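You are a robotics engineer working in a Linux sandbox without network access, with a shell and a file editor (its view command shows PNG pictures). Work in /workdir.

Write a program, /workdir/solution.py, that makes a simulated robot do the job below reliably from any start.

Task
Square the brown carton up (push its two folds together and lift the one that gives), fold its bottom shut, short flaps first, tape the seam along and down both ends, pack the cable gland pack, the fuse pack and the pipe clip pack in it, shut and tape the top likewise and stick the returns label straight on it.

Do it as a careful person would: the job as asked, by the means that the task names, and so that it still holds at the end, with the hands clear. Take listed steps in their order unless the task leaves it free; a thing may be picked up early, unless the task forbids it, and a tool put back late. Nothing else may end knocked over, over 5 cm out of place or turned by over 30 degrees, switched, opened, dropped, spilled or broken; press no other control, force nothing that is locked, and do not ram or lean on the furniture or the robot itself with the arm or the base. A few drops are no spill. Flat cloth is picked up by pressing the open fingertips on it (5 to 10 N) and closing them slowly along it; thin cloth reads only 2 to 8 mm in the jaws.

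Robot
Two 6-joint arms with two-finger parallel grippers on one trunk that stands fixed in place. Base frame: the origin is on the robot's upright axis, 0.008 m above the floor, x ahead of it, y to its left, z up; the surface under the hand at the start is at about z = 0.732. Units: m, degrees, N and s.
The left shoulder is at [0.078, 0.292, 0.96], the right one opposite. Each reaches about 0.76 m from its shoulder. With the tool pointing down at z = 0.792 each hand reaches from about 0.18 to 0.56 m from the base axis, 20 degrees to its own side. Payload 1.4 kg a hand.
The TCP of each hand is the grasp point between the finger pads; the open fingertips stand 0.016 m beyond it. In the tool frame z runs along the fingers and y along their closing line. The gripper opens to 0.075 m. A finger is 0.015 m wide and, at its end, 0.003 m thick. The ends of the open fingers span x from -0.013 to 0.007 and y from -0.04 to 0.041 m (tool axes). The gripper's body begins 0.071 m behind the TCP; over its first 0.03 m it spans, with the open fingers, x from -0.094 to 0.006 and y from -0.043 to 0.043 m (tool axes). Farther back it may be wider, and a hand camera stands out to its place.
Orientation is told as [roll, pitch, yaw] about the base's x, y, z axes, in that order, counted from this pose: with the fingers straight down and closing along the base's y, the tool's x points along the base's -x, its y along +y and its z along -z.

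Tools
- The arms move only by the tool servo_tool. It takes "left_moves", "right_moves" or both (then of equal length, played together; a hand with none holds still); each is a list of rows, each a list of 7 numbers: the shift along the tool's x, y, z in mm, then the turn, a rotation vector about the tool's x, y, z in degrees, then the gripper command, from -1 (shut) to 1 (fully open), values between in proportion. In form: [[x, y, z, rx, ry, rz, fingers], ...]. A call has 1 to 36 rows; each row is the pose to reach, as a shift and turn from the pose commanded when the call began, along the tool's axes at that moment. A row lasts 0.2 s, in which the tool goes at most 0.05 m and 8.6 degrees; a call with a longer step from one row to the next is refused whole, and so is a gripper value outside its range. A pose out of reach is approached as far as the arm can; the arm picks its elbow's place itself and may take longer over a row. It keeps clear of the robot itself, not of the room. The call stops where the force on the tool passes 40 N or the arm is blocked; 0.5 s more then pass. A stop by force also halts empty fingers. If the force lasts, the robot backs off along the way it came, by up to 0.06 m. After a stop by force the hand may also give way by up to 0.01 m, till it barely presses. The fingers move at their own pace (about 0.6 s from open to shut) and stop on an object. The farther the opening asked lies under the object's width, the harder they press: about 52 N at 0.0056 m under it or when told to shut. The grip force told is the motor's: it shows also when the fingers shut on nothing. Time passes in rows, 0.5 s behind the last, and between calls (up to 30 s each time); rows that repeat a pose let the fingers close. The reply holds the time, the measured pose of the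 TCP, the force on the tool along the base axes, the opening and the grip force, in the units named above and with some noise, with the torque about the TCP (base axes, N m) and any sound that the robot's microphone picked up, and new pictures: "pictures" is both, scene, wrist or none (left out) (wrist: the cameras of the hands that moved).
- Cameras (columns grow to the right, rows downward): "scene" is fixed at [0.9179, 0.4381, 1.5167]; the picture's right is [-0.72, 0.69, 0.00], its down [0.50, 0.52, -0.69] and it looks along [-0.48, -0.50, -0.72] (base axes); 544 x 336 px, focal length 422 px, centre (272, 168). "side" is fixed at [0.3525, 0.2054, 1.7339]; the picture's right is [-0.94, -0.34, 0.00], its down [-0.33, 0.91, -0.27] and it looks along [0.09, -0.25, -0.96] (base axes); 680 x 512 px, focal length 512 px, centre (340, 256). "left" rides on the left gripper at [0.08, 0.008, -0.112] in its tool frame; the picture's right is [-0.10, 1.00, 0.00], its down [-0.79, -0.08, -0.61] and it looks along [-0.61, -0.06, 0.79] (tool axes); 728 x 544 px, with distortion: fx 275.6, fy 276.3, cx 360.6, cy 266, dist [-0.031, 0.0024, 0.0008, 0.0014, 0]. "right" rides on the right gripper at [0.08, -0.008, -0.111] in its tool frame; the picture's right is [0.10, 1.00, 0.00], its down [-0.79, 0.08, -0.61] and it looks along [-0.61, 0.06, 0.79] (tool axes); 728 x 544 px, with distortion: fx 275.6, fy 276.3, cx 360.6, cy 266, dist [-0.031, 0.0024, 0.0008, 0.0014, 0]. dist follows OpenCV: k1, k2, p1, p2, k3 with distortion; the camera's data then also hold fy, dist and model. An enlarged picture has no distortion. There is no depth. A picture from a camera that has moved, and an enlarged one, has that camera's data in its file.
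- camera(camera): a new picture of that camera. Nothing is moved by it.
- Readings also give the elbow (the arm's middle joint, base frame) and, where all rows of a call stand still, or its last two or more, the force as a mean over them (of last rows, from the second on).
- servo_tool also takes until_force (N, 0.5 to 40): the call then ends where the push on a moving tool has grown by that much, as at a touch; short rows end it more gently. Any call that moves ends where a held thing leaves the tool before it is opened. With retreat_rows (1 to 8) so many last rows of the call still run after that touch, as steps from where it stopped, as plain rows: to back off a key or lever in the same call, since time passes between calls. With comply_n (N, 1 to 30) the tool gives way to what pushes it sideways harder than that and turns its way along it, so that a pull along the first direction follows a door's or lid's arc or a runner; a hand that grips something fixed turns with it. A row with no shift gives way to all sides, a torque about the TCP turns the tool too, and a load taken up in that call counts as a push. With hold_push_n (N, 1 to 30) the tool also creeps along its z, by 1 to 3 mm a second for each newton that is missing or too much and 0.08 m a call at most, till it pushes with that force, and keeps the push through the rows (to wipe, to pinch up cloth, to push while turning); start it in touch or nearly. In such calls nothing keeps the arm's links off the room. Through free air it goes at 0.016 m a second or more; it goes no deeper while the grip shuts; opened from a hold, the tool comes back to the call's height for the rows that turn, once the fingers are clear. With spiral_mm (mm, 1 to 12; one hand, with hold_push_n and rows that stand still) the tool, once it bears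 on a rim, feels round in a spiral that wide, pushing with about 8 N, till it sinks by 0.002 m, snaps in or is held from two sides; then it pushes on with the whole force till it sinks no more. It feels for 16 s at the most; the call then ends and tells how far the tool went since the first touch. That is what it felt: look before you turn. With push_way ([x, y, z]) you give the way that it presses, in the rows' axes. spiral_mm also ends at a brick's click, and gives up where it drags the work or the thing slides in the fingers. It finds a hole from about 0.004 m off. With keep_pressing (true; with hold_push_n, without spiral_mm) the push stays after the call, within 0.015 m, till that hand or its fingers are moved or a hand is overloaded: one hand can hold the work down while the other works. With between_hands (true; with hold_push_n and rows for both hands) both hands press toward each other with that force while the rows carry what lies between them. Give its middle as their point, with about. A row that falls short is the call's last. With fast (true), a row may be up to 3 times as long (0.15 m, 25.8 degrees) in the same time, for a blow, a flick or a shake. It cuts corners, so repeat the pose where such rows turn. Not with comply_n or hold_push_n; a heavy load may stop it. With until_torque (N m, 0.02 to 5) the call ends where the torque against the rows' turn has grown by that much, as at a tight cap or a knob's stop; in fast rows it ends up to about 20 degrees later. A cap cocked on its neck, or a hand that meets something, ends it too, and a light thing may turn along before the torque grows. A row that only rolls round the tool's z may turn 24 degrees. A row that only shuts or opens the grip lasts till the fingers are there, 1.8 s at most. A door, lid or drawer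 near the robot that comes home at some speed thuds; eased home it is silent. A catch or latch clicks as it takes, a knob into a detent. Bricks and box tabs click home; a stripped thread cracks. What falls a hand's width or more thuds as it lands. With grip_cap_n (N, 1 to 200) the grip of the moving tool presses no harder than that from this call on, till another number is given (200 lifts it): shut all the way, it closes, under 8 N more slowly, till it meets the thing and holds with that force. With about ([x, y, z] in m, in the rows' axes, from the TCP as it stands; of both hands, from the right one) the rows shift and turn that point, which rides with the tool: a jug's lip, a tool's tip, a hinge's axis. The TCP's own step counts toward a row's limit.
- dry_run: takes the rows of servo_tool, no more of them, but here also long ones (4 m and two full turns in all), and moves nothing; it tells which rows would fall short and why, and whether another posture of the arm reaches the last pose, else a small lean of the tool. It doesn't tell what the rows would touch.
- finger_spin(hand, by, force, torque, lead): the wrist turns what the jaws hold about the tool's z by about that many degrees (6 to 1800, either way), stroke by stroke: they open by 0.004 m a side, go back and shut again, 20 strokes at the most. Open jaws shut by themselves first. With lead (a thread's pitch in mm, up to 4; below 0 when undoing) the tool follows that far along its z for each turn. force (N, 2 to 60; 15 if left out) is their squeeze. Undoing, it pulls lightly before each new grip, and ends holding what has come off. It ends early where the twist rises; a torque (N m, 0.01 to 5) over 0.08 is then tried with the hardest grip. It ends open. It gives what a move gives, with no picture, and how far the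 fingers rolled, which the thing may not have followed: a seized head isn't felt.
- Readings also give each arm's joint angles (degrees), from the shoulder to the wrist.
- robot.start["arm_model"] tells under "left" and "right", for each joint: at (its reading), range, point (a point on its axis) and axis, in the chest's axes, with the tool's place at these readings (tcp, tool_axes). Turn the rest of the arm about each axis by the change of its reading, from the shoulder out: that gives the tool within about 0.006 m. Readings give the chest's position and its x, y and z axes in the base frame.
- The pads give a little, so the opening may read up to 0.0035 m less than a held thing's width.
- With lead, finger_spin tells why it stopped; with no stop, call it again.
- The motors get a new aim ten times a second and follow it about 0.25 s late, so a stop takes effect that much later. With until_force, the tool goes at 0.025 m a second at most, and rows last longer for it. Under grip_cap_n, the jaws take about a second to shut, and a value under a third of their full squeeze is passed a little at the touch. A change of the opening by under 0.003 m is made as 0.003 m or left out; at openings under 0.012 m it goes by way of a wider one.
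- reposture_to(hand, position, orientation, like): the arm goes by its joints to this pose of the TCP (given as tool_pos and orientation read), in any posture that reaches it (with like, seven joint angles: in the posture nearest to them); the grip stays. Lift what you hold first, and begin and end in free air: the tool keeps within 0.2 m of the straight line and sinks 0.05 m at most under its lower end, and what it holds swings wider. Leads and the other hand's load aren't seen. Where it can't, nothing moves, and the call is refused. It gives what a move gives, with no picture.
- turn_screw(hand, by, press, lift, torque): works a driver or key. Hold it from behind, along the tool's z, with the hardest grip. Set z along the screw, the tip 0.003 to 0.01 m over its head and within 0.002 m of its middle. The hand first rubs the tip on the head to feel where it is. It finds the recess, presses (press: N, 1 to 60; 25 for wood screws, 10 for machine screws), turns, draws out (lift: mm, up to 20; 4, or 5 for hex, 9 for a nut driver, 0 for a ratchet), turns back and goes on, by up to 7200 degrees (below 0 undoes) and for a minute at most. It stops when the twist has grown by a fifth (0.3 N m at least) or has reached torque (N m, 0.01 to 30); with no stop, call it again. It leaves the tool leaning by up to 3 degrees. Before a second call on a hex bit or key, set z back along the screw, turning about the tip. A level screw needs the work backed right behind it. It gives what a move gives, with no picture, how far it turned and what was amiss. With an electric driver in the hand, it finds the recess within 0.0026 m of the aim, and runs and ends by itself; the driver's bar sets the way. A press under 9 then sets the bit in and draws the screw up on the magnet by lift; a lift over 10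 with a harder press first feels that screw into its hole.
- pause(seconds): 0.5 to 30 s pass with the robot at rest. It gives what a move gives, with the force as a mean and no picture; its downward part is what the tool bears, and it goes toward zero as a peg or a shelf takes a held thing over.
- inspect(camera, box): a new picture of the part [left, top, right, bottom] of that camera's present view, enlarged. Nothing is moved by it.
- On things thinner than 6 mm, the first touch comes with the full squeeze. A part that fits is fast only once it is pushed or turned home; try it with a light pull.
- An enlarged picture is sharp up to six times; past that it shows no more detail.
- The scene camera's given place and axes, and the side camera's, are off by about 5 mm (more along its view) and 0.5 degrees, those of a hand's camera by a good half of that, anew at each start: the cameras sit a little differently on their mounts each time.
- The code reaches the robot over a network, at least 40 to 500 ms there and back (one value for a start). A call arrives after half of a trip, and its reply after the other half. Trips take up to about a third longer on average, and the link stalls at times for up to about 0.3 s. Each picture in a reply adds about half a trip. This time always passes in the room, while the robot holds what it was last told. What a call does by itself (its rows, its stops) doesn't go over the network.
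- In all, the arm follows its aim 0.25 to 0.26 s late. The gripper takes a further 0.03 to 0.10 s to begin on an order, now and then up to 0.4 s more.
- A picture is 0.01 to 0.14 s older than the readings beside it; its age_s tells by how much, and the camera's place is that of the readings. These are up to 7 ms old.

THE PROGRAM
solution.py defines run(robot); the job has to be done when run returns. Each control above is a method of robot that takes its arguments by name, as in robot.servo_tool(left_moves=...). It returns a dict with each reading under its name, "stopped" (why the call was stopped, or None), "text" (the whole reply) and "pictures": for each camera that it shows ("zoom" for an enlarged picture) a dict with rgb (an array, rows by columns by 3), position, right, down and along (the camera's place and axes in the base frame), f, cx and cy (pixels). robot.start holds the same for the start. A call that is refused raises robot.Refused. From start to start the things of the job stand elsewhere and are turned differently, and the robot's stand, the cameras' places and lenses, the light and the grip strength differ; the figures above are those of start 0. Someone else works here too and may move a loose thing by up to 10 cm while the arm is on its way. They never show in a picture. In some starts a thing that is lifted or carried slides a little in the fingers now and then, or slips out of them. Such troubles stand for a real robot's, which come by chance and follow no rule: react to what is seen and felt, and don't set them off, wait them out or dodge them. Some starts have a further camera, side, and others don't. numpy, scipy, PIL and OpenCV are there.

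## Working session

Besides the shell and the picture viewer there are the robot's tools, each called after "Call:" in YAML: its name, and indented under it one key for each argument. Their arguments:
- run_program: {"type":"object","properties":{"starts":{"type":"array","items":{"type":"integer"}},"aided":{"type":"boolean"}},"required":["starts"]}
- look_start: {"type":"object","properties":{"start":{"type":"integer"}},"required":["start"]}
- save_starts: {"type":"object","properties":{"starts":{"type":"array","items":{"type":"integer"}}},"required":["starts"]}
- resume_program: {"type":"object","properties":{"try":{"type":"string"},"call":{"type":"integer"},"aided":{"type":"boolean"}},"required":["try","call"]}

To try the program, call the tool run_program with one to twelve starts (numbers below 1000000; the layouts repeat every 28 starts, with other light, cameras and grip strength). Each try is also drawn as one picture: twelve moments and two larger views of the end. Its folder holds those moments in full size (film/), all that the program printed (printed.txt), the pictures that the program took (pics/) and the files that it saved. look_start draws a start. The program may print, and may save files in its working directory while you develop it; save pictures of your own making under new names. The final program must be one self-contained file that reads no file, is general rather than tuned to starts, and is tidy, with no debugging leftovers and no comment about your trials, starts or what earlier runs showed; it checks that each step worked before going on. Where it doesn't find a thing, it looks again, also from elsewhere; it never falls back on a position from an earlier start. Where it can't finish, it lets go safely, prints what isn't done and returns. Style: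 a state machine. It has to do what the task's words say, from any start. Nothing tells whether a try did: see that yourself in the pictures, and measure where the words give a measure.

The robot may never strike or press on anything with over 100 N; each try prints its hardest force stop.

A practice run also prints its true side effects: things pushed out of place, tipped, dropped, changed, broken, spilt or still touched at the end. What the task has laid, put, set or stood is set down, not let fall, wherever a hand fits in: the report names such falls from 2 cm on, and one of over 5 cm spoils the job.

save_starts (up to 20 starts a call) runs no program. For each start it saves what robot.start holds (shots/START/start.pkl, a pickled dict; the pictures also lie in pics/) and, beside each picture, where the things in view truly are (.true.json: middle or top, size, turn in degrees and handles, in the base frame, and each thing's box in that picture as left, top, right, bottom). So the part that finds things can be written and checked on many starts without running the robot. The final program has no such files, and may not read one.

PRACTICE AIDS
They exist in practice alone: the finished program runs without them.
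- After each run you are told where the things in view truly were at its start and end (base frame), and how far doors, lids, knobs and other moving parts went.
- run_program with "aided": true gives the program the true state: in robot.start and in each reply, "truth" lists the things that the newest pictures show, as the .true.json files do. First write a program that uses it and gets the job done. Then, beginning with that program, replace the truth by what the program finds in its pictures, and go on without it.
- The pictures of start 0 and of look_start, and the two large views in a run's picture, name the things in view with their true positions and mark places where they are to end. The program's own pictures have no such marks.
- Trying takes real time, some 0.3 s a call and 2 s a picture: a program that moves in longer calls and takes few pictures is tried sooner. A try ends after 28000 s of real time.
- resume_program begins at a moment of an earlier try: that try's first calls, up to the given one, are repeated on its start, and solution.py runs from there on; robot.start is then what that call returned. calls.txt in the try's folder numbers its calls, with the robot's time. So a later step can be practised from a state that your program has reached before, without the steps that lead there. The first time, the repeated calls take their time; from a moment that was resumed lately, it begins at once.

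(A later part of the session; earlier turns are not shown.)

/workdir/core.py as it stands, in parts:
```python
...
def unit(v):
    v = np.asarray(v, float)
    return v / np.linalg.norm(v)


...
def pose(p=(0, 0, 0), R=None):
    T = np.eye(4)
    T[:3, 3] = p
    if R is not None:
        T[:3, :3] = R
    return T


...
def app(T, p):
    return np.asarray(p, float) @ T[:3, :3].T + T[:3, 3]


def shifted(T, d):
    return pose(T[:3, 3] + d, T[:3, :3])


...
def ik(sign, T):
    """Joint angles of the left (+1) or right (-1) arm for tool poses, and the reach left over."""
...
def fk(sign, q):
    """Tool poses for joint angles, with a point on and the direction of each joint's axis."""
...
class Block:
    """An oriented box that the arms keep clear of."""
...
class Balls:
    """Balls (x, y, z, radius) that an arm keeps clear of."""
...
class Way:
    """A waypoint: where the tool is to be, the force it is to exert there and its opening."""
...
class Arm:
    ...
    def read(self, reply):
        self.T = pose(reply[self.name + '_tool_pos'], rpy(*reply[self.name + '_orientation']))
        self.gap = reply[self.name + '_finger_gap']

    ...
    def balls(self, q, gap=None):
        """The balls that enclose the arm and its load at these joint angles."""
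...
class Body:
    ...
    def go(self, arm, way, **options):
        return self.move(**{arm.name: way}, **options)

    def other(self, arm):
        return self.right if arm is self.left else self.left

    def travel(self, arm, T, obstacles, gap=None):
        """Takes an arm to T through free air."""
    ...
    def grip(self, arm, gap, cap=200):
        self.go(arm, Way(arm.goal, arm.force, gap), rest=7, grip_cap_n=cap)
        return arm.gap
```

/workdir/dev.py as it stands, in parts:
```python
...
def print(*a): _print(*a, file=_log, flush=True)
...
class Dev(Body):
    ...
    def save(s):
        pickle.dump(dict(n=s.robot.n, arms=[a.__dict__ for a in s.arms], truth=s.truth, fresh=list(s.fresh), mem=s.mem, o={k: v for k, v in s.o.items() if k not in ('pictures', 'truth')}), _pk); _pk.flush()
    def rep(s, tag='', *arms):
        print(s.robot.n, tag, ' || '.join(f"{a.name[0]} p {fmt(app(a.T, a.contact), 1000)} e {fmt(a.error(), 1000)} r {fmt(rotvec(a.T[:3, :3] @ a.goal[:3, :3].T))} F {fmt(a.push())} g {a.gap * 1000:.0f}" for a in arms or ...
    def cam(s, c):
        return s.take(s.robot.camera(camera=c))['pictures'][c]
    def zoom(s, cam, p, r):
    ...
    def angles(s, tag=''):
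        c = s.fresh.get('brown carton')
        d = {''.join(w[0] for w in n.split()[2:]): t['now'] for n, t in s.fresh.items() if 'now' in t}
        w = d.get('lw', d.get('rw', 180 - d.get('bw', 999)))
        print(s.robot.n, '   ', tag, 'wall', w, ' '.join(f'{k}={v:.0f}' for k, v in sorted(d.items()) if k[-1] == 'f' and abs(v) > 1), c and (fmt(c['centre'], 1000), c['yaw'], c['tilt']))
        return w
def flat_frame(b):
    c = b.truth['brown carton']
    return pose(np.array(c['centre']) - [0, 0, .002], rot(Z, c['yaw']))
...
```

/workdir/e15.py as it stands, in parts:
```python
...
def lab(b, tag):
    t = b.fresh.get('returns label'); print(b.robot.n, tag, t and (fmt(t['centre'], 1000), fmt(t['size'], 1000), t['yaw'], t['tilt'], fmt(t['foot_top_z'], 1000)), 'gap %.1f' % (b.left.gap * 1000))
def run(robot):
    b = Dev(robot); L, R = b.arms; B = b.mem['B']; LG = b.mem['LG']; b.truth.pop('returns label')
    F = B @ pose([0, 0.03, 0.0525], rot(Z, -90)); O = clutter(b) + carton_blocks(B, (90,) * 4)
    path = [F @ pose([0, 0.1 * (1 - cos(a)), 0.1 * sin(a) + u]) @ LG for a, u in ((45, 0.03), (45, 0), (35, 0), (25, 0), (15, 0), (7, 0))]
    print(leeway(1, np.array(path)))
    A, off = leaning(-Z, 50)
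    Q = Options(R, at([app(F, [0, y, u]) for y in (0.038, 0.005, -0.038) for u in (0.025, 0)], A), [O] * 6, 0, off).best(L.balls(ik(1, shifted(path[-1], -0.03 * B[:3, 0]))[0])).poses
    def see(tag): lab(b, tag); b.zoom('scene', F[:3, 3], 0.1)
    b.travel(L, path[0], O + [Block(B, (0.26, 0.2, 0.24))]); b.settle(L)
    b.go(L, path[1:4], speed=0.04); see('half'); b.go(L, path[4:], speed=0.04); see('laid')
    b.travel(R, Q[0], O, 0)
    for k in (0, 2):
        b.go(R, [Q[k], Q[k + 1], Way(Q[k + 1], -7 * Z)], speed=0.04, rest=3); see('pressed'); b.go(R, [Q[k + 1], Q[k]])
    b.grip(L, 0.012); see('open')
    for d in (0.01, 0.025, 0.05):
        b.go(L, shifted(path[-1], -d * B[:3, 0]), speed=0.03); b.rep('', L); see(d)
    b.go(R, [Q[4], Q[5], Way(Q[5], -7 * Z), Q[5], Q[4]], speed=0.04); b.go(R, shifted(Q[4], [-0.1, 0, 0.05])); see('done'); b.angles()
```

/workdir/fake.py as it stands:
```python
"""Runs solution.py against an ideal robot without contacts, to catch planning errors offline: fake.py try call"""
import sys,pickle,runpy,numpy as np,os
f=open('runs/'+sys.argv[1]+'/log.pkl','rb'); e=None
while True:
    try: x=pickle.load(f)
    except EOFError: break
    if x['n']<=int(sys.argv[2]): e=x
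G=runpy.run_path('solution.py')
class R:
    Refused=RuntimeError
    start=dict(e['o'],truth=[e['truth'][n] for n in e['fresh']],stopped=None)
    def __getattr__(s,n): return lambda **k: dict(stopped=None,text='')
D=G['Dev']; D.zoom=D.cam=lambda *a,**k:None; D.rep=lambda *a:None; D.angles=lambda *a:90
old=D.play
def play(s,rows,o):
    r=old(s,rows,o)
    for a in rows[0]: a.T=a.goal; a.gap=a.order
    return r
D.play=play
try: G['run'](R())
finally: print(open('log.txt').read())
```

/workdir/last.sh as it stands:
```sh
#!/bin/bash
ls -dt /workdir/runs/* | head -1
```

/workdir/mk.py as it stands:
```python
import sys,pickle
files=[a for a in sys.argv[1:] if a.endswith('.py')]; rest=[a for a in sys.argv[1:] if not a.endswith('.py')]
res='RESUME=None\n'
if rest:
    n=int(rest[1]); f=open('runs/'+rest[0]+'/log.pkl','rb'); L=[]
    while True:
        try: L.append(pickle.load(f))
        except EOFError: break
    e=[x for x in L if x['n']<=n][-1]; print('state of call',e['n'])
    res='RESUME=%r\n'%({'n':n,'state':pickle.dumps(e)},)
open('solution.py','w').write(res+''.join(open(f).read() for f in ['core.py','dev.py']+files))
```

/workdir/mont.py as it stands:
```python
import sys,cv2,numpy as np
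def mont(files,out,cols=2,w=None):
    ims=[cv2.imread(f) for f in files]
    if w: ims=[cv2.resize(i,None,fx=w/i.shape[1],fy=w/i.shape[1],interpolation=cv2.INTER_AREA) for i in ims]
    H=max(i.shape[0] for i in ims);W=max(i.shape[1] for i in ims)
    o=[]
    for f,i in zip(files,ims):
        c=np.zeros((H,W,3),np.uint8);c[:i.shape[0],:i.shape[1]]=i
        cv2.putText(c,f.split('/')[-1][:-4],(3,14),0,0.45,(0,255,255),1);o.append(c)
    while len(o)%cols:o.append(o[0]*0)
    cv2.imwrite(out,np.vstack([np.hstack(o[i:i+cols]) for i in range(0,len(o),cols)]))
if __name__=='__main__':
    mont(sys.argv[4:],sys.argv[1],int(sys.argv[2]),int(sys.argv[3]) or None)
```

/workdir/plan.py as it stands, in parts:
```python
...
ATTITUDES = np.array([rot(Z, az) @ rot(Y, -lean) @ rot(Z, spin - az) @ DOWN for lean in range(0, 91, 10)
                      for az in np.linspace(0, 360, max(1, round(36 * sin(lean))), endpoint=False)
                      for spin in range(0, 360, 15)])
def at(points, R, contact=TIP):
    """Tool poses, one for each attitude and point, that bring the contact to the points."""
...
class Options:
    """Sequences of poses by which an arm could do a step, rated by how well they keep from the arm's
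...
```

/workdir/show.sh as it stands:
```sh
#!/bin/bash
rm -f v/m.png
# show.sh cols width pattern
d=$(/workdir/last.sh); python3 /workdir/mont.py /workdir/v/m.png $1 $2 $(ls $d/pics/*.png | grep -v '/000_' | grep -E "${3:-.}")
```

View /workdir/v/m.png

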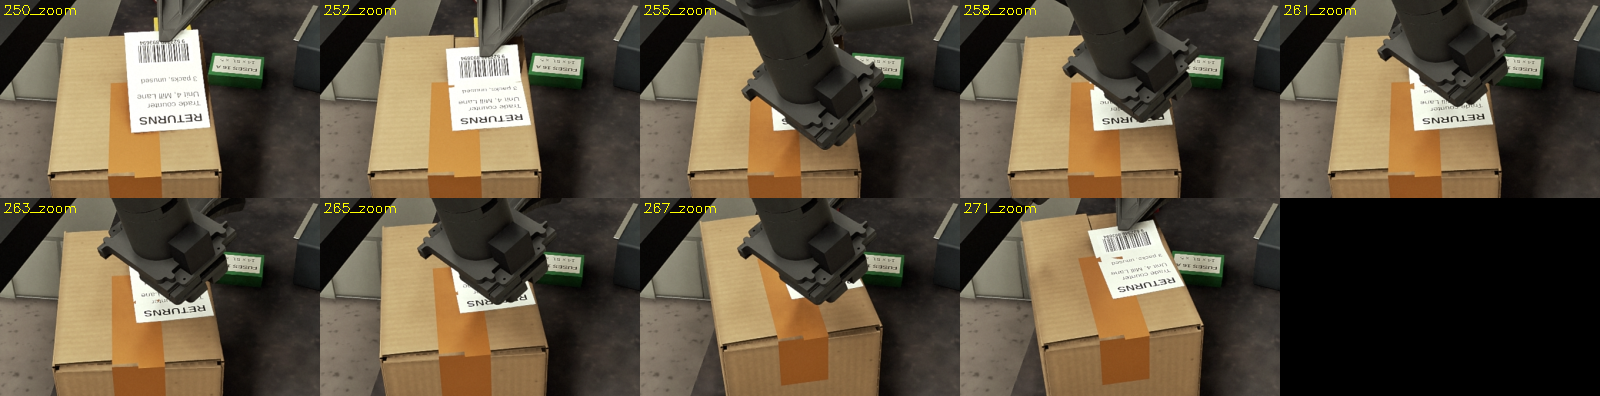

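```bash
cd /workdir && python3 - <<'EOF'
s=open('e14.py').read()
s=s[:s.index('def run')]+'''def run(robot):
    b = Dev(robot); L, R = b.arms; B = b.mem['B']; P = L.goal; Q = R.goal; bx = B[:3, 0]
    b.go(R, Way(Q, -13 * Z)); b.grip(L, 0.012)
    for d in (0.005, 0.01, 0.015, 0.02, 0.03, 0.05):
        b.go(L, shifted(P, -d * bx), speed=0.03); b.rep('', L); lab(b, d)
    b.go(L, shifted(P, -0.1 * bx + 0.05 * Z))
    b.go(R, [Q, shifted(Q, 0.025 * Z)], speed=0.04); lab(b, 'up'); Q = shifted(Q, -0.043 * bx)
    b.go(R, [shifted(Q, 0.025 * Z), Q, Way(Q, -7 * Z), Q, shifted(Q, 0.025 * Z)], speed=0.04); b.go(R, shifted(Q, [-0.1, -0.1, 0.1])); lab(b, 'done'); b.angles()
    b.zoom('scene', app(B, [0, 0.03, 0.05]), 0.1); b.zoom('scene', [0.72, -0.2, 0.8], 0.13)
'''
open('e15.py','w').write(s)
EOF
python3 mk.py plan.py p1.py p2.py s2.py e15.py 061_start22 211
```

```text
state of call 211
```

Call:
resume_program:
  try: "061_start22"
  call: 211
  aided: true

```text
start 22: the program ran to its end; ended at 539 s after 15 calls; force stops 0; side effects: none; picture: runs/062_start22/film.png
truly, at the start (base frame, m): brown carton middle [0.388, 0.018, 0.744], turned -83.0 degrees; cable gland pack middle [0.334, 0.222, 0.762], turned -67.0 degrees; brown carton inside top [0.344, 0.013, 0.821], turned -83.0 degrees; fuse pack middle [0.437, 0.199, 0.752], turned -172.0 degrees; pipe clip pack middle [0.287, 0.366, 0.761], turned -46.0 degrees; returns label middle [0.553, 0.252, 0.817], turned -97.0 degrees; brown carton front bottom flap middle [0.3, 0.008, 0.744], turned to 0.0 degrees (shut 90.0, open 0.0); brown carton left bottom flap middle [0.299, 0.043, 0.751], turned to 0.0 degrees (shut 90.0, open 0.0); brown carton back bottom flap middle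 [0.318, -0.141, 0.753], turned to 0.0 degrees (shut 90.0, open 0.0); brown carton right bottom flap middle [0.326, -0.176, 0.747], turned to -0.0 degrees (shut 90.0, open 0.0); brown carton left wall middle [0.384, 0.053, 0.751], turned to 2.0 degrees (shut 90.0, open 0.0); brown carton back wall middle [0.406, -0.13, 0.753], turned to 178.0 degrees (shut 90.0, open 0.0); brown carton right wall middle [0.411, -0.166, 0.747], turned to 2.0 degrees (shut 90.0, open 0.0); brown carton front top flap middle [0.476, 0.029, 0.744], turned to 0.0 degrees (shut 90.0, open 0.0); brown carton left top flap middle [0.468, 0.064, 0.751], turned to 0.0 degrees (shut 90.0, open 0.0); brown carton back top flap middle [0.494, -0.12, 0.753], turned to 0.0 degrees (shut 90.0, open 0.0)
truly, at the end (base frame, m): brown carton middle [0.32, -0.116, 0.869], turned -70.0 degrees; cable gland pack middle [0.334, 0.222, 0.762], turned -67.0 degrees; brown carton inside top [0.392, -0.09, 0.913], turned -70.0 degrees; fuse pack middle [0.437, 0.199, 0.752], turned -172.0 degrees; pipe clip pack middle [0.287, 0.366, 0.761], turned -46.0 degrees; returns label middle [0.424, -0.077, 0.922], turned -157.0 degrees; brown carton left bottom flap middle [0.367, -0.024, 0.916], turned to 90.0 degrees (shut 90.0, open 0.0); brown carton left wall middle [0.355, 0.012, 0.869], turned to 87.4 degrees (shut 90.0, open 0.0); brown carton front bottom flap middle [0.356, -0.103, 0.92], turned to 89.8 degrees (shut 90.0, open 0.0); brown carton right bottom flap middle [0.42, -0.162, 0.916], turned to 90.0 degrees (shut 90.0, open 0.0); brown carton back bottom flap middle [0.431, -0.083, 0.919], turned to 90.3 degrees (shut 90.0, open 0.0); brown carton back wall middle [0.467, -0.07, 0.869], turned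 to 92.6 degrees (shut 90.0, open 0.0); brown carton left top flap middle [0.355, 0.012, 0.784], turned to -0.0 degrees (shut 90.0, open 0.0); brown carton right wall middle [0.432, -0.198, 0.869], turned to 87.4 degrees (shut 90.0, open 0.0); brown carton front top flap middle [0.321, -0.116, 0.78], turned to 0.7 degrees (shut 90.0, open 0.0); brown carton back top flap middle [0.466, -0.07, 0.78], turned to 1.4 degrees (shut 90.0, open 0.0)
truly, parts that move: brown carton front bottom flap turns from 90 (shut) to 0 (open) degrees: 0 at the start, 0 to 89.9 on the way, 89.8 at the end; brown carton left bottom flap turns from 90 (shut) to 0 (open) degrees: 0 at the start, 0 to 90 on the way, 90 at the end; brown carton back bottom flap turns from 90 (shut) to 0 (open) degrees: 0 at the start, 0 to 90.3 on the way, 90.3 at the end; brown carton right bottom flap turns from 90 (shut) to 0 (open) degrees: -0 at the start, -0 to 90 on the way, 90 at the end; brown carton left wall turns from 90 (shut) to 0 (open) degrees: 2 at the start, 2 to 87.4 on the way, 87.4 at the end; brown carton back wall turns from 90 (shut) to 0 (open) degrees: 178 at the start, 92.6 to 178 on the way, 92.6 at the end; brown carton right wall turns from 90 (shut) to 0 (open) degrees: 2 at the start, 2 to 87.4 on the way, 87.4 at the end; brown carton front top flap turns from 90 (shut) to 0 (open) degrees: 0 at the start, 0 to 0.9 on the way, 0.7 at the end
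```

```bash
cd /workdir && cat $(./last.sh)/log.txt | cut -c1-140; ./show.sh 2 520 'zoom'
```

```text
214  l p 408,-39,932 e 2,-1,-1 r 0,-1,-0 F -1,1,1 g 12
214 0.005 ('423,-78,925', '76,114,0', -157.0, 0, '921,930') gap 12.5
215  l p 406,-34,932 e 1,-1,-1 r 0,-1,-0 F -1,2,1 g 12
215 0.01 ('423,-78,924', '76,114,0', -157.0, 0, '921,927') gap 12.5
216  l p 404,-30,933 e 1,-1,-1 r -0,-0,-0 F -1,2,1 g 12
216 0.015 ('423,-78,922', '76,114,0', -157.0, 0, '921,922') gap 12.5
217  l p 402,-25,932 e 0,-1,-1 r -0,-0,-0 F -1,2,1 g 12
217 0.02 ('423,-78,922', '76,114,0', -157.0, 0, '921,922') gap 12.5
218  l p 397,-16,932 e -1,-1,-1 r 0,0,-0 F -1,2,1 g 12
218 0.03 ('423,-78,922', '76,114,0', -157.0, 0, '921,922') gap 12.5
219  l p 391,4,931 e -1,-1,-2 r 0,0,-0 F -1,2,1 g 12
219 0.05 ('423,-78,922', '76,114,0', -157.0, 0, '921,922') gap 12.5
221 up ('423,-78,922', '76,114,0', -157.0, 0, '921,922') gap 12.5
223 done ('424,-77,922', '76,114,0', -157.0, 0, '921,922') gap 12.5
223      wall 87.4 bbf=90 btf=1 fbf=90 lbf=90 rbf=90 ('320,-116,869', -70.0, 90)
```

View /workdir/v/m.png

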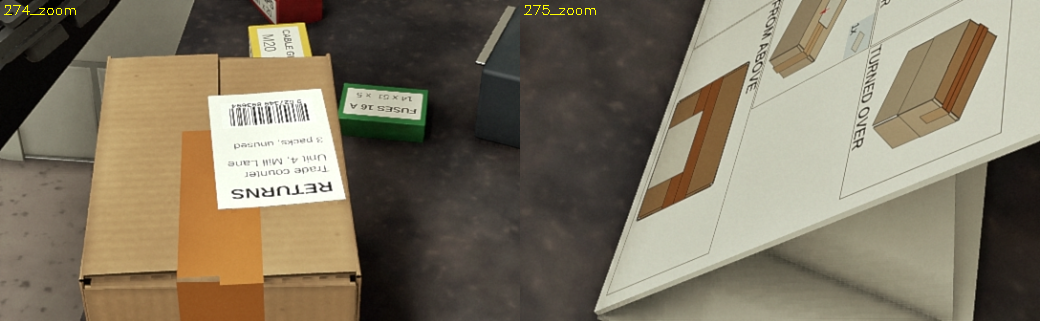

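```bash
cd /workdir
cat > e16.py <<'EOF'
def run(robot):
    b = Dev(robot); C = flat_frame(b); c = app(C, [0.075, 0, 0]); z = c[2]
    O = [Block(pose((0.5, 0, z)), (2, 2, 0.18)), Block(pose((c[0] + 0.42, c[1], z)), (0.5, 1.0, 0.56))]
    for arm in b.arms:
        b.travel(arm, fk(arm.sign, np.array([-35, 10, 100, 50, 90, 0.0]))[0], O, 0)
    b.cam('scene'); b.zoom('scene', c, 0.3)
    if 'side' in robot.start['pictures']: b.cam('side')
    rng = np.random.default_rng(1)
    for arm in b.arms:
        park = arm.goal
        P = np.concatenate([at(c, ATTITUDES, np.array([0.08, 0, -0.112]) + d * unit([-0.36, 0, 0.93])) for d in (0.33, 0.4)])
        P = P[(P[:, 0, :3, :3] @ unit([-0.36, 0, 0.93]))[:, 2] < -0.55]
        o = Options(arm, P, [O + [Balls(b.other(arm).balls(ik(-arm.sign, b.other(arm).T)[0]))]], most=3000)
        P = o.poses[o.cost < 0.9, 0]; q = ik(arm.sign, P)[0]; ks = [0]
        while len(ks) < 12: ks.append(cdist(q / q.std(0), q[ks] / q.std(0)).min(1).argmax())
        print(len(P), q[ks].round())
        for k in ks:
            b.travel(arm, P[k], O, 0); b.cam(arm.name); b.save()
        b.travel(arm, park, O, 0)
    b.cam('scene'); b.angles()
EOF
python3 mk.py plan.py e16.py && python3 fake.py 058_start22 1 | cut -c1-100 | head -30
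```

```text
Traceback (most recent call last):
  File "/workdir/fake.py", line 20, in <module>
    try: G['run'](R())
         ~~~~~~~~^^^^^
  File "solution.py", line 604, in run
    if 'side' in robot.start['pictures']: b.cam('side')
                 ~~~~~~~~~~~^^^^^^^^^^^^
KeyError: 'pictures'
```

```bash
cd /workdir && sed -i "s/stopped=None)$/stopped=None,pictures={})/" fake.py && python3 fake.py 058_start22 1 | cut -c1-100 | head -30
```

```text
586 [[  60.   12.  113.   31.  109.   56.]
 [   6.   -5.  162.  -14.   39.   69.]
 [  19.   29.   78.   68.   60. -100.]
 [  55.  -29.  161.   -1.  103. -100.]
 [  78.   39.   66.   78.  130.  -85.]
 [  -1.   32.  105.   49.   30.  101.]
 [  47.   32.   60.   79.   88.   92.]
 [  55.   -2.  159.  -25.  103.   95.]
 [  25.   10.  125.   18.   59. -103.]
 [  84.    4.  129.   26.  136. -106.]
 [  20.   -1.  123.   34.   57.   73.]
 [  53.   19.   99.   44.   98.  -98.]]
748 [[  58.    4.  123.   36.  115.  -66.]
 [ -18.   41.   92.   79.   36.   55.]
 [ -23.  -15.  161.   18.   31.  106.]
 [  61.   35.   80.   72.  119.  107.]
 [  52.  -39.  151.   29.  103.  108.]
 [  28.   32.   74.   74.   80. -107.]
 [   9.  -34.  150.   30.   67.  -89.]
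 [  25.    5.  115.   43.   79.  102.]
 [  71.   -7.  159.   -4.  131. -106.]
 [   4.    3.  112.   58.   61.  -54.]
 [  77.   37.   98.   60.  138.  -51.]
 [  -6.   14.  132.   26.   41.   28.]]
```

Call:
run_program:
  starts: [1,7,13,22]
  aided: true

```text
start 1: the program ran to its end; ended at 162 s after 61 calls; force stops 0; side effects: none; picture: runs/063_start1/film.png
truly, at the start (base frame, m): brown carton middle [0.519, -0.1, 0.736], turned -66.0 degrees; cable gland pack middle [0.437, 0.109, 0.755], turned -149.0 degrees; brown carton inside top [0.478, -0.118, 0.813], turned -66.0 degrees; fuse pack middle [0.676, 0.097, 0.745], turned 1.0 degrees; pipe clip pack middle [0.403, 0.278, 0.754], turned -82.0 degrees; returns label middle [0.557, 0.235, 0.81], turned -76.0 degrees; brown carton left bottom flap middle [0.427, -0.102, 0.743], turned to 0.0 degrees (shut 90.0, open 0.0); brown carton front bottom flap middle [0.437, -0.135, 0.736], turned to 0.0 degrees (shut 90.0, open 0.0); brown carton left wall middle [0.505, -0.068, 0.743], turned to 2.0 degrees (shut 90.0, open 0.0); brown carton back bottom flap middle [0.498, -0.273, 0.746], turned to 0.0 degrees (shut 90.0, open 0.0); brown carton left top flap middle [0.583, -0.034, 0.743], turned to 0.0 degrees (shut 90.0, open 0.0); brown carton back wall middle [0.579, -0.237, 0.746], turned to 178.0 degrees (shut 90.0, open 0.0); brown carton front top flap middle [0.6, -0.064, 0.736], turned to 0.0 degrees (shut 90.0, open 0.0); label feeder middle [0.583, 0.241, 0.772], turned -76.0 degrees; brown carton back top flap middle [0.66, -0.202, 0.746], turned to 0.0 degrees (shut 90.0, open 0.0)
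truly, at the end (base frame, m): brown carton middle [0.519, -0.1, 0.736], turned -66.0 degrees; cable gland pack middle [0.437, 0.109, 0.755], turned -149.0 degrees; brown carton inside top [0.478, -0.118, 0.813], turned -66.0 degrees; fuse pack middle [0.676, 0.097, 0.745], turned 1.0 degrees; pipe clip pack middle [0.403, 0.278, 0.754], turned -82.0 degrees; returns label middle [0.557, 0.235, 0.81], turned -76.0 degrees; brown carton right bottom flap middle [0.515, -0.303, 0.739], turned to -0.0 degrees (shut 90.0, open 0.0); brown carton back bottom flap middle [0.498, -0.273, 0.746], turned to 0.0 degrees (shut 90.0, open 0.0); blue tape gun middle [0.66, -0.489, 0.764], turned 12.0 degrees; label feeder middle [0.583, 0.241, 0.772], turned -76.0 degrees; brown carton right wall middle [0.593, -0.27, 0.739], turned to 2.0 degrees (shut 90.0, open 0.0); brown carton back wall middle [0.579, -0.237, 0.746], turned to 178.0 degrees (shut 90.0, open 0.0); brown carton front bottom flap middle [0.437, -0.135, 0.736], turned to 0.0 degrees (shut 90.0, open 0.0)
truly, parts that move: brown carton left bottom flap turns from 90 (shut) to 0 (open) degrees: 0 at the start, 0 to 0 on the way, 0 at the end; brown carton front bottom flap turns from 90 (shut) to 0 (open) degrees: 0 at the start, 0 to 0 on the way, 0 at the end; brown carton left wall turns from 90 (shut) to 0 (open) degrees: 2 at the start, 2 to 2 on the way, 2 at the end; brown carton back bottom flap turns from 90 (shut) to 0 (open) degrees: 0 at the start, 0 to 0 on the way, 0 at the end; brown carton left top flap turns from 90 (shut) to 0 (open) degrees: 0 at the start, 0 to 0 on the way, 0 at the end; brown carton back wall turns from 90 (shut) to 0 (open) degrees: 178 at the start, 178 to 178 on the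 way, 178 at the end; brown carton front top flap turns from 90 (shut) to 0 (open) degrees: 0 at the start, 0 to 0 on the way, 0 at the end; brown carton back top flap turns from 90 (shut) to 0 (open) degrees: 0 at the start, 0 to 0 on the way, 0 at the end

start 7: the program ran to its end; ended at 173 s after 61 calls; force stops 0; side effects: none; picture: runs/063_start7/film.png
truly, at the start (base frame, m): brown carton middle [0.401, -0.127, 0.738], turned -62.0 degrees; cable gland pack middle [0.374, 0.167, 0.756], turned 176.0 degrees; brown carton inside top [0.362, -0.148, 0.814], turned -62.0 degrees; fuse pack middle [0.369, 0.064, 0.746], turned -73.0 degrees; pipe clip pack middle [0.408, 0.316, 0.755], turned -126.0 degrees; returns label middle [0.578, 0.112, 0.811], turned -60.0 degrees; brown carton left bottom flap middle [0.31, -0.136, 0.744], turned to 0.0 degrees (shut 90.0, open 0.0); brown carton front bottom flap middle [0.323, -0.169, 0.738], turned to 0.0 degrees (shut 90.0, open 0.0); brown carton left wall middle [0.385, -0.096, 0.744], turned to 2.0 degrees (shut 90.0, open 0.0); brown carton left top flap middle [0.459, -0.056, 0.744], turned to 0.0 degrees (shut 90.0, open 0.0); brown carton front top flap middle [0.48, -0.085, 0.738], turned to 0.0 degrees (shut 90.0, open 0.0); brown carton back bottom flap middle [0.395, -0.301, 0.747], turned to 0.0 degrees (shut 90.0, open 0.0); brown carton back wall middle [0.473, -0.259, 0.747], turned to 178.0 degrees (shut 90.0, open 0.0); brown carton right bottom flap middle [0.415, -0.33, 0.74], turned to -0.0 degrees (shut 90.0, open 0.0); brown carton back top flap middle [0.551, -0.216, 0.747], turned to 0.0 degrees (shut 90.0, open 0.0); label feeder middle [0.6, 0.125, 0.773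], turned -60.0 degrees
truly, at the end (base frame, m): brown carton middle [0.401, -0.127, 0.738], turned -62.0 degrees; cable gland pack middle [0.374, 0.167, 0.756], turned 176.0 degrees; brown carton inside top [0.362, -0.148, 0.814], turned -62.0 degrees; fuse pack middle [0.369, 0.064, 0.746], turned -73.0 degrees; pipe clip pack middle [0.408, 0.316, 0.755], turned -126.0 degrees; returns label middle [0.578, 0.112, 0.811], turned -60.0 degrees; blue tape gun middle [0.506, -0.546, 0.765], turned 4.0 degrees; brown carton right bottom flap middle [0.415, -0.33, 0.74], turned to -0.0 degrees (shut 90.0, open 0.0); brown carton back bottom flap middle [0.395, -0.301, 0.747], turned to 0.0 degrees (shut 90.0, open 0.0); brown carton back wall middle [0.473, -0.259, 0.747], turned to 178.0 degrees (shut 90.0, open 0.0); brown carton front bottom flap middle [0.323, -0.169, 0.738], turned to 0.0 degrees (shut 90.0, open 0.0); brown carton back top flap middle [0.551, -0.216, 0.747], turned to 0.0 degrees (shut 90.0, open 0.0); brown carton left bottom flap middle [0.31, -0.136, 0.744], turned to 0.0 degrees (shut 90.0, open 0.0)
truly, parts that move: brown carton left bottom flap turns from 90 (shut) to 0 (open) degrees: 0 at the start, 0 to 0 on the way, 0 at the end; brown carton front bottom flap turns from 90 (shut) to 0 (open) degrees: 0 at the start, 0 to 0 on the way, 0 at the end; brown carton left wall turns from 90 (shut) to 0 (open) degrees: 2 at the start, 2 to 2 on the way, 2 at the end; brown carton left top flap turns from 90 (shut) to 0 (open) degrees: 0 at the start, 0 to 0 on the way, 0 at the end; brown carton front top flap turns from 90 (shut) to 0 (open) degrees: 0 at the start, 0 to 0 on the way, 0 at the end; brown carton back bottom flap turns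 from 90 (shut) to 0 (open) degrees: 0 at the start, 0 to 0 on the way, 0 at the end; brown carton back wall turns from 90 (shut) to 0 (open) degrees: 178 at the start, 178 to 178 on the way, 178 at the end; brown carton right bottom flap turns from 90 (shut) to 0 (open) degrees: -0 at the start, -0 to -0 on the way, -0 at the end

start 13: the program ran to its end; ended at 131 s after 57 calls; force stops 0; side effects: none; picture: runs/063_start13/film.png
truly, at the start (base frame, m): brown carton middle [0.429, -0.075, 0.734], turned -61.0 degrees; cable gland pack middle [0.307, 0.175, 0.752], turned 91.0 degrees; brown carton inside top [0.39, -0.096, 0.811], turned -61.0 degrees; fuse pack middle [0.428, 0.125, 0.742], turned -146.0 degrees; pipe clip pack middle [0.431, 0.262, 0.751], turned -95.0 degrees; returns label middle [0.575, 0.196, 0.808], turned -78.0 degrees; brown carton left bottom flap middle [0.338, -0.085, 0.741], turned to 0.0 degrees (shut 90.0, open 0.0); brown carton front bottom flap middle [0.352, -0.118, 0.734], turned to 0.0 degrees (shut 90.0, open 0.0); brown carton left wall middle [0.412, -0.044, 0.741], turned to 2.0 degrees (shut 90.0, open 0.0); brown carton back bottom flap middle [0.424, -0.249, 0.743], turned to 0.0 degrees (shut 90.0, open 0.0); brown carton back wall middle [0.502, -0.206, 0.743], turned to 178.0 degrees (shut 90.0, open 0.0); brown carton right bottom flap middle [0.445, -0.278, 0.737], turned to -0.0 degrees (shut 90.0, open 0.0); brown carton left top flap middle [0.487, -0.003, 0.741], turned to 0.0 degrees (shut 90.0, open 0.0); brown carton front top flap middle [0.507, -0.032, 0.734], turned to 0.0 degrees (shut 90.0, open 0.0); brown carton right wall middle [0.519, -0.237, 0.737], turned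 to 2.0 degrees (shut 90.0, open 0.0); brown carton back top flap middle [0.58, -0.163, 0.743], turned to 0.0 degrees (shut 90.0, open 0.0)
truly, at the end (base frame, m): brown carton middle [0.429, -0.075, 0.734], turned -61.0 degrees; cable gland pack middle [0.307, 0.175, 0.752], turned 91.0 degrees; brown carton inside top [0.39, -0.096, 0.811], turned -61.0 degrees; fuse pack middle [0.428, 0.125, 0.742], turned -146.0 degrees; pipe clip pack middle [0.431, 0.262, 0.751], turned -95.0 degrees; returns label middle [0.575, 0.196, 0.808], turned -78.0 degrees; blue tape gun middle [0.552, -0.463, 0.761], turned 5.0 degrees; brown carton right bottom flap middle [0.445, -0.278, 0.737], turned to -0.0 degrees (shut 90.0, open 0.0); brown carton back bottom flap middle [0.424, -0.249, 0.743], turned to 0.0 degrees (shut 90.0, open 0.0); brown carton right wall middle [0.519, -0.237, 0.737], turned to 2.0 degrees (shut 90.0, open 0.0); brown carton back wall middle [0.502, -0.206, 0.743], turned to 178.0 degrees (shut 90.0, open 0.0); label feeder middle [0.601, 0.201, 0.77], turned -78.0 degrees
truly, parts that move: brown carton left bottom flap turns from 90 (shut) to 0 (open) degrees: 0 at the start, 0 to 0 on the way, 0 at the end; brown carton front bottom flap turns from 90 (shut) to 0 (open) degrees: 0 at the start, 0 to 0 on the way, 0 at the end; brown carton left wall turns from 90 (shut) to 0 (open) degrees: 2 at the start, 2 to 2 on the way, 2 at the end; brown carton back bottom flap turns from 90 (shut) to 0 (open) degrees: 0 at the start, 0 to 0 on the way, 0 at the end; brown carton back wall turns from 90 (shut) to 0 (open) degrees: 178 at the start, 178 to 178 on the way, 178 at the end; brown carton right bottom flap turns from 90 (shut) to 0 (open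) degrees: -0 at the start, -0 to -0 on the way, -0 at the end; brown carton left top flap turns from 90 (shut) to 0 (open) degrees: 0 at the start, 0 to 0 on the way, 0 at the end; brown carton front top flap turns from 90 (shut) to 0 (open) degrees: 0 at the start, 0 to 0 on the way, 0 at the end

start 22: the program ran to its end; ended at 152 s after 59 calls; force stops 0; side effects: none; picture: runs/063_start22/film.png
truly, at the start (base frame, m): brown carton middle [0.388, 0.018, 0.744], turned -83.0 degrees; cable gland pack middle [0.334, 0.222, 0.762], turned -67.0 degrees; brown carton inside top [0.344, 0.013, 0.821], turned -83.0 degrees; fuse pack middle [0.437, 0.199, 0.752], turned -172.0 degrees; pipe clip pack middle [0.287, 0.366, 0.761], turned -46.0 degrees; returns label middle [0.553, 0.252, 0.817], turned -97.0 degrees; brown carton front bottom flap middle [0.3, 0.008, 0.744], turned to 0.0 degrees (shut 90.0, open 0.0); brown carton left bottom flap middle [0.299, 0.043, 0.751], turned to 0.0 degrees (shut 90.0, open 0.0); brown carton back bottom flap middle [0.318, -0.141, 0.753], turned to 0.0 degrees (shut 90.0, open 0.0); brown carton right bottom flap middle [0.326, -0.176, 0.747], turned to -0.0 degrees (shut 90.0, open 0.0); brown carton left wall middle [0.384, 0.053, 0.751], turned to 2.0 degrees (shut 90.0, open 0.0); brown carton back wall middle [0.406, -0.13, 0.753], turned to 178.0 degrees (shut 90.0, open 0.0); brown carton right wall middle [0.411, -0.166, 0.747], turned to 2.0 degrees (shut 90.0, open 0.0); brown carton front top flap middle [0.476, 0.029, 0.744], turned to 0.0 degrees (shut 90.0, open 0.0); brown carton left top flap middle [0.468, 0.064, 0.751], turned to 0.0 degrees (shut 90.0, open 0.0);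 brown carton back top flap middle [0.494, -0.12, 0.753], turned to 0.0 degrees (shut 90.0, open 0.0)
truly, at the end (base frame, m): brown carton middle [0.388, 0.018, 0.744], turned -83.0 degrees; cable gland pack middle [0.334, 0.222, 0.762], turned -67.0 degrees; brown carton inside top [0.344, 0.013, 0.821], turned -83.0 degrees; fuse pack middle [0.437, 0.199, 0.752], turned -172.0 degrees; pipe clip pack middle [0.287, 0.366, 0.761], turned -46.0 degrees; returns label middle [0.553, 0.252, 0.817], turned -97.0 degrees; blue tape gun middle [0.629, -0.485, 0.771], turned 31.0 degrees; label feeder middle [0.579, 0.249, 0.78], turned -97.0 degrees; brown carton right bottom flap middle [0.326, -0.176, 0.747], turned to -0.0 degrees (shut 90.0, open 0.0); brown carton right wall middle [0.411, -0.166, 0.747], turned to 2.0 degrees (shut 90.0, open 0.0); brown carton back bottom flap middle [0.318, -0.141, 0.753], turned to 0.0 degrees (shut 90.0, open 0.0); brown carton back wall middle [0.406, -0.13, 0.753], turned to 178.0 degrees (shut 90.0, open 0.0); brown carton right top flap middle [0.495, -0.155, 0.747], turned to -0.0 degrees (shut 90.0, open 0.0); brown carton back top flap middle [0.494, -0.12, 0.753], turned to 0.0 degrees (shut 90.0, open 0.0)
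truly, parts that move: brown carton front bottom flap turns from 90 (shut) to 0 (open) degrees: 0 at the start, 0 to 0 on the way, 0 at the end; brown carton left bottom flap turns from 90 (shut) to 0 (open) degrees: 0 at the start, 0 to 0 on the way, 0 at the end; brown carton back bottom flap turns from 90 (shut) to 0 (open) degrees: 0 at the start, 0 to 0 on the way, 0 at the end; brown carton right bottom flap turns from 90 (shut) to 0 (open) degrees: -0 at the start, -0 to -0 on the way, -0 at the end; brown carton left wall turns from 90 (shut) to 0 (open) degrees: 2 at the start, 2 to 2 on the way, 2 at the end; brown carton back wall turns from 90 (shut) to 0 (open) degrees: 178 at the start, 178 to 178 on the way, 178 at the end; brown carton right wall turns from 90 (shut) to 0 (open) degrees: 2 at the start, 2 to 2 on the way, 2 at the end; brown carton front top flap turns from 90 (shut) to 0 (open) degrees: 0 at the start, 0 to 0 on the way, 0 at the end
```

```bash
cd /workdir && ls -d runs/063*; grep -h -E "STOP|SHORT|!!" runs/063*/log.txt | cut -c1-150; d=runs/063_start13; ls $d/pics | grep -v json | tr '\n' ' '; python3 mont.py v/m.png 7 220 $(ls $d/pics/*.png | grep -v '/000_')
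```

```text
runs/063_start1
runs/063_start13
runs/063_start22
runs/063_start7
000_left.png 000_right.png 000_scene.png 000_side.png 003_scene.png 004_zoom.png 005_side.png 007_left.png 010_left.png 013_left.png 016_left.png 019_left.png 021_left.png 024_left.png 026_left.png 029_left.png 032_left.png 034_left.png 037_left.png 041_right.png 044_right.png 046_right.png 049_right.png 052_right.png 054_right.png 057_right.png 060_right.png 063_right.png 067_right.png 069_right.png 072_right.png 074_scene.png 
```

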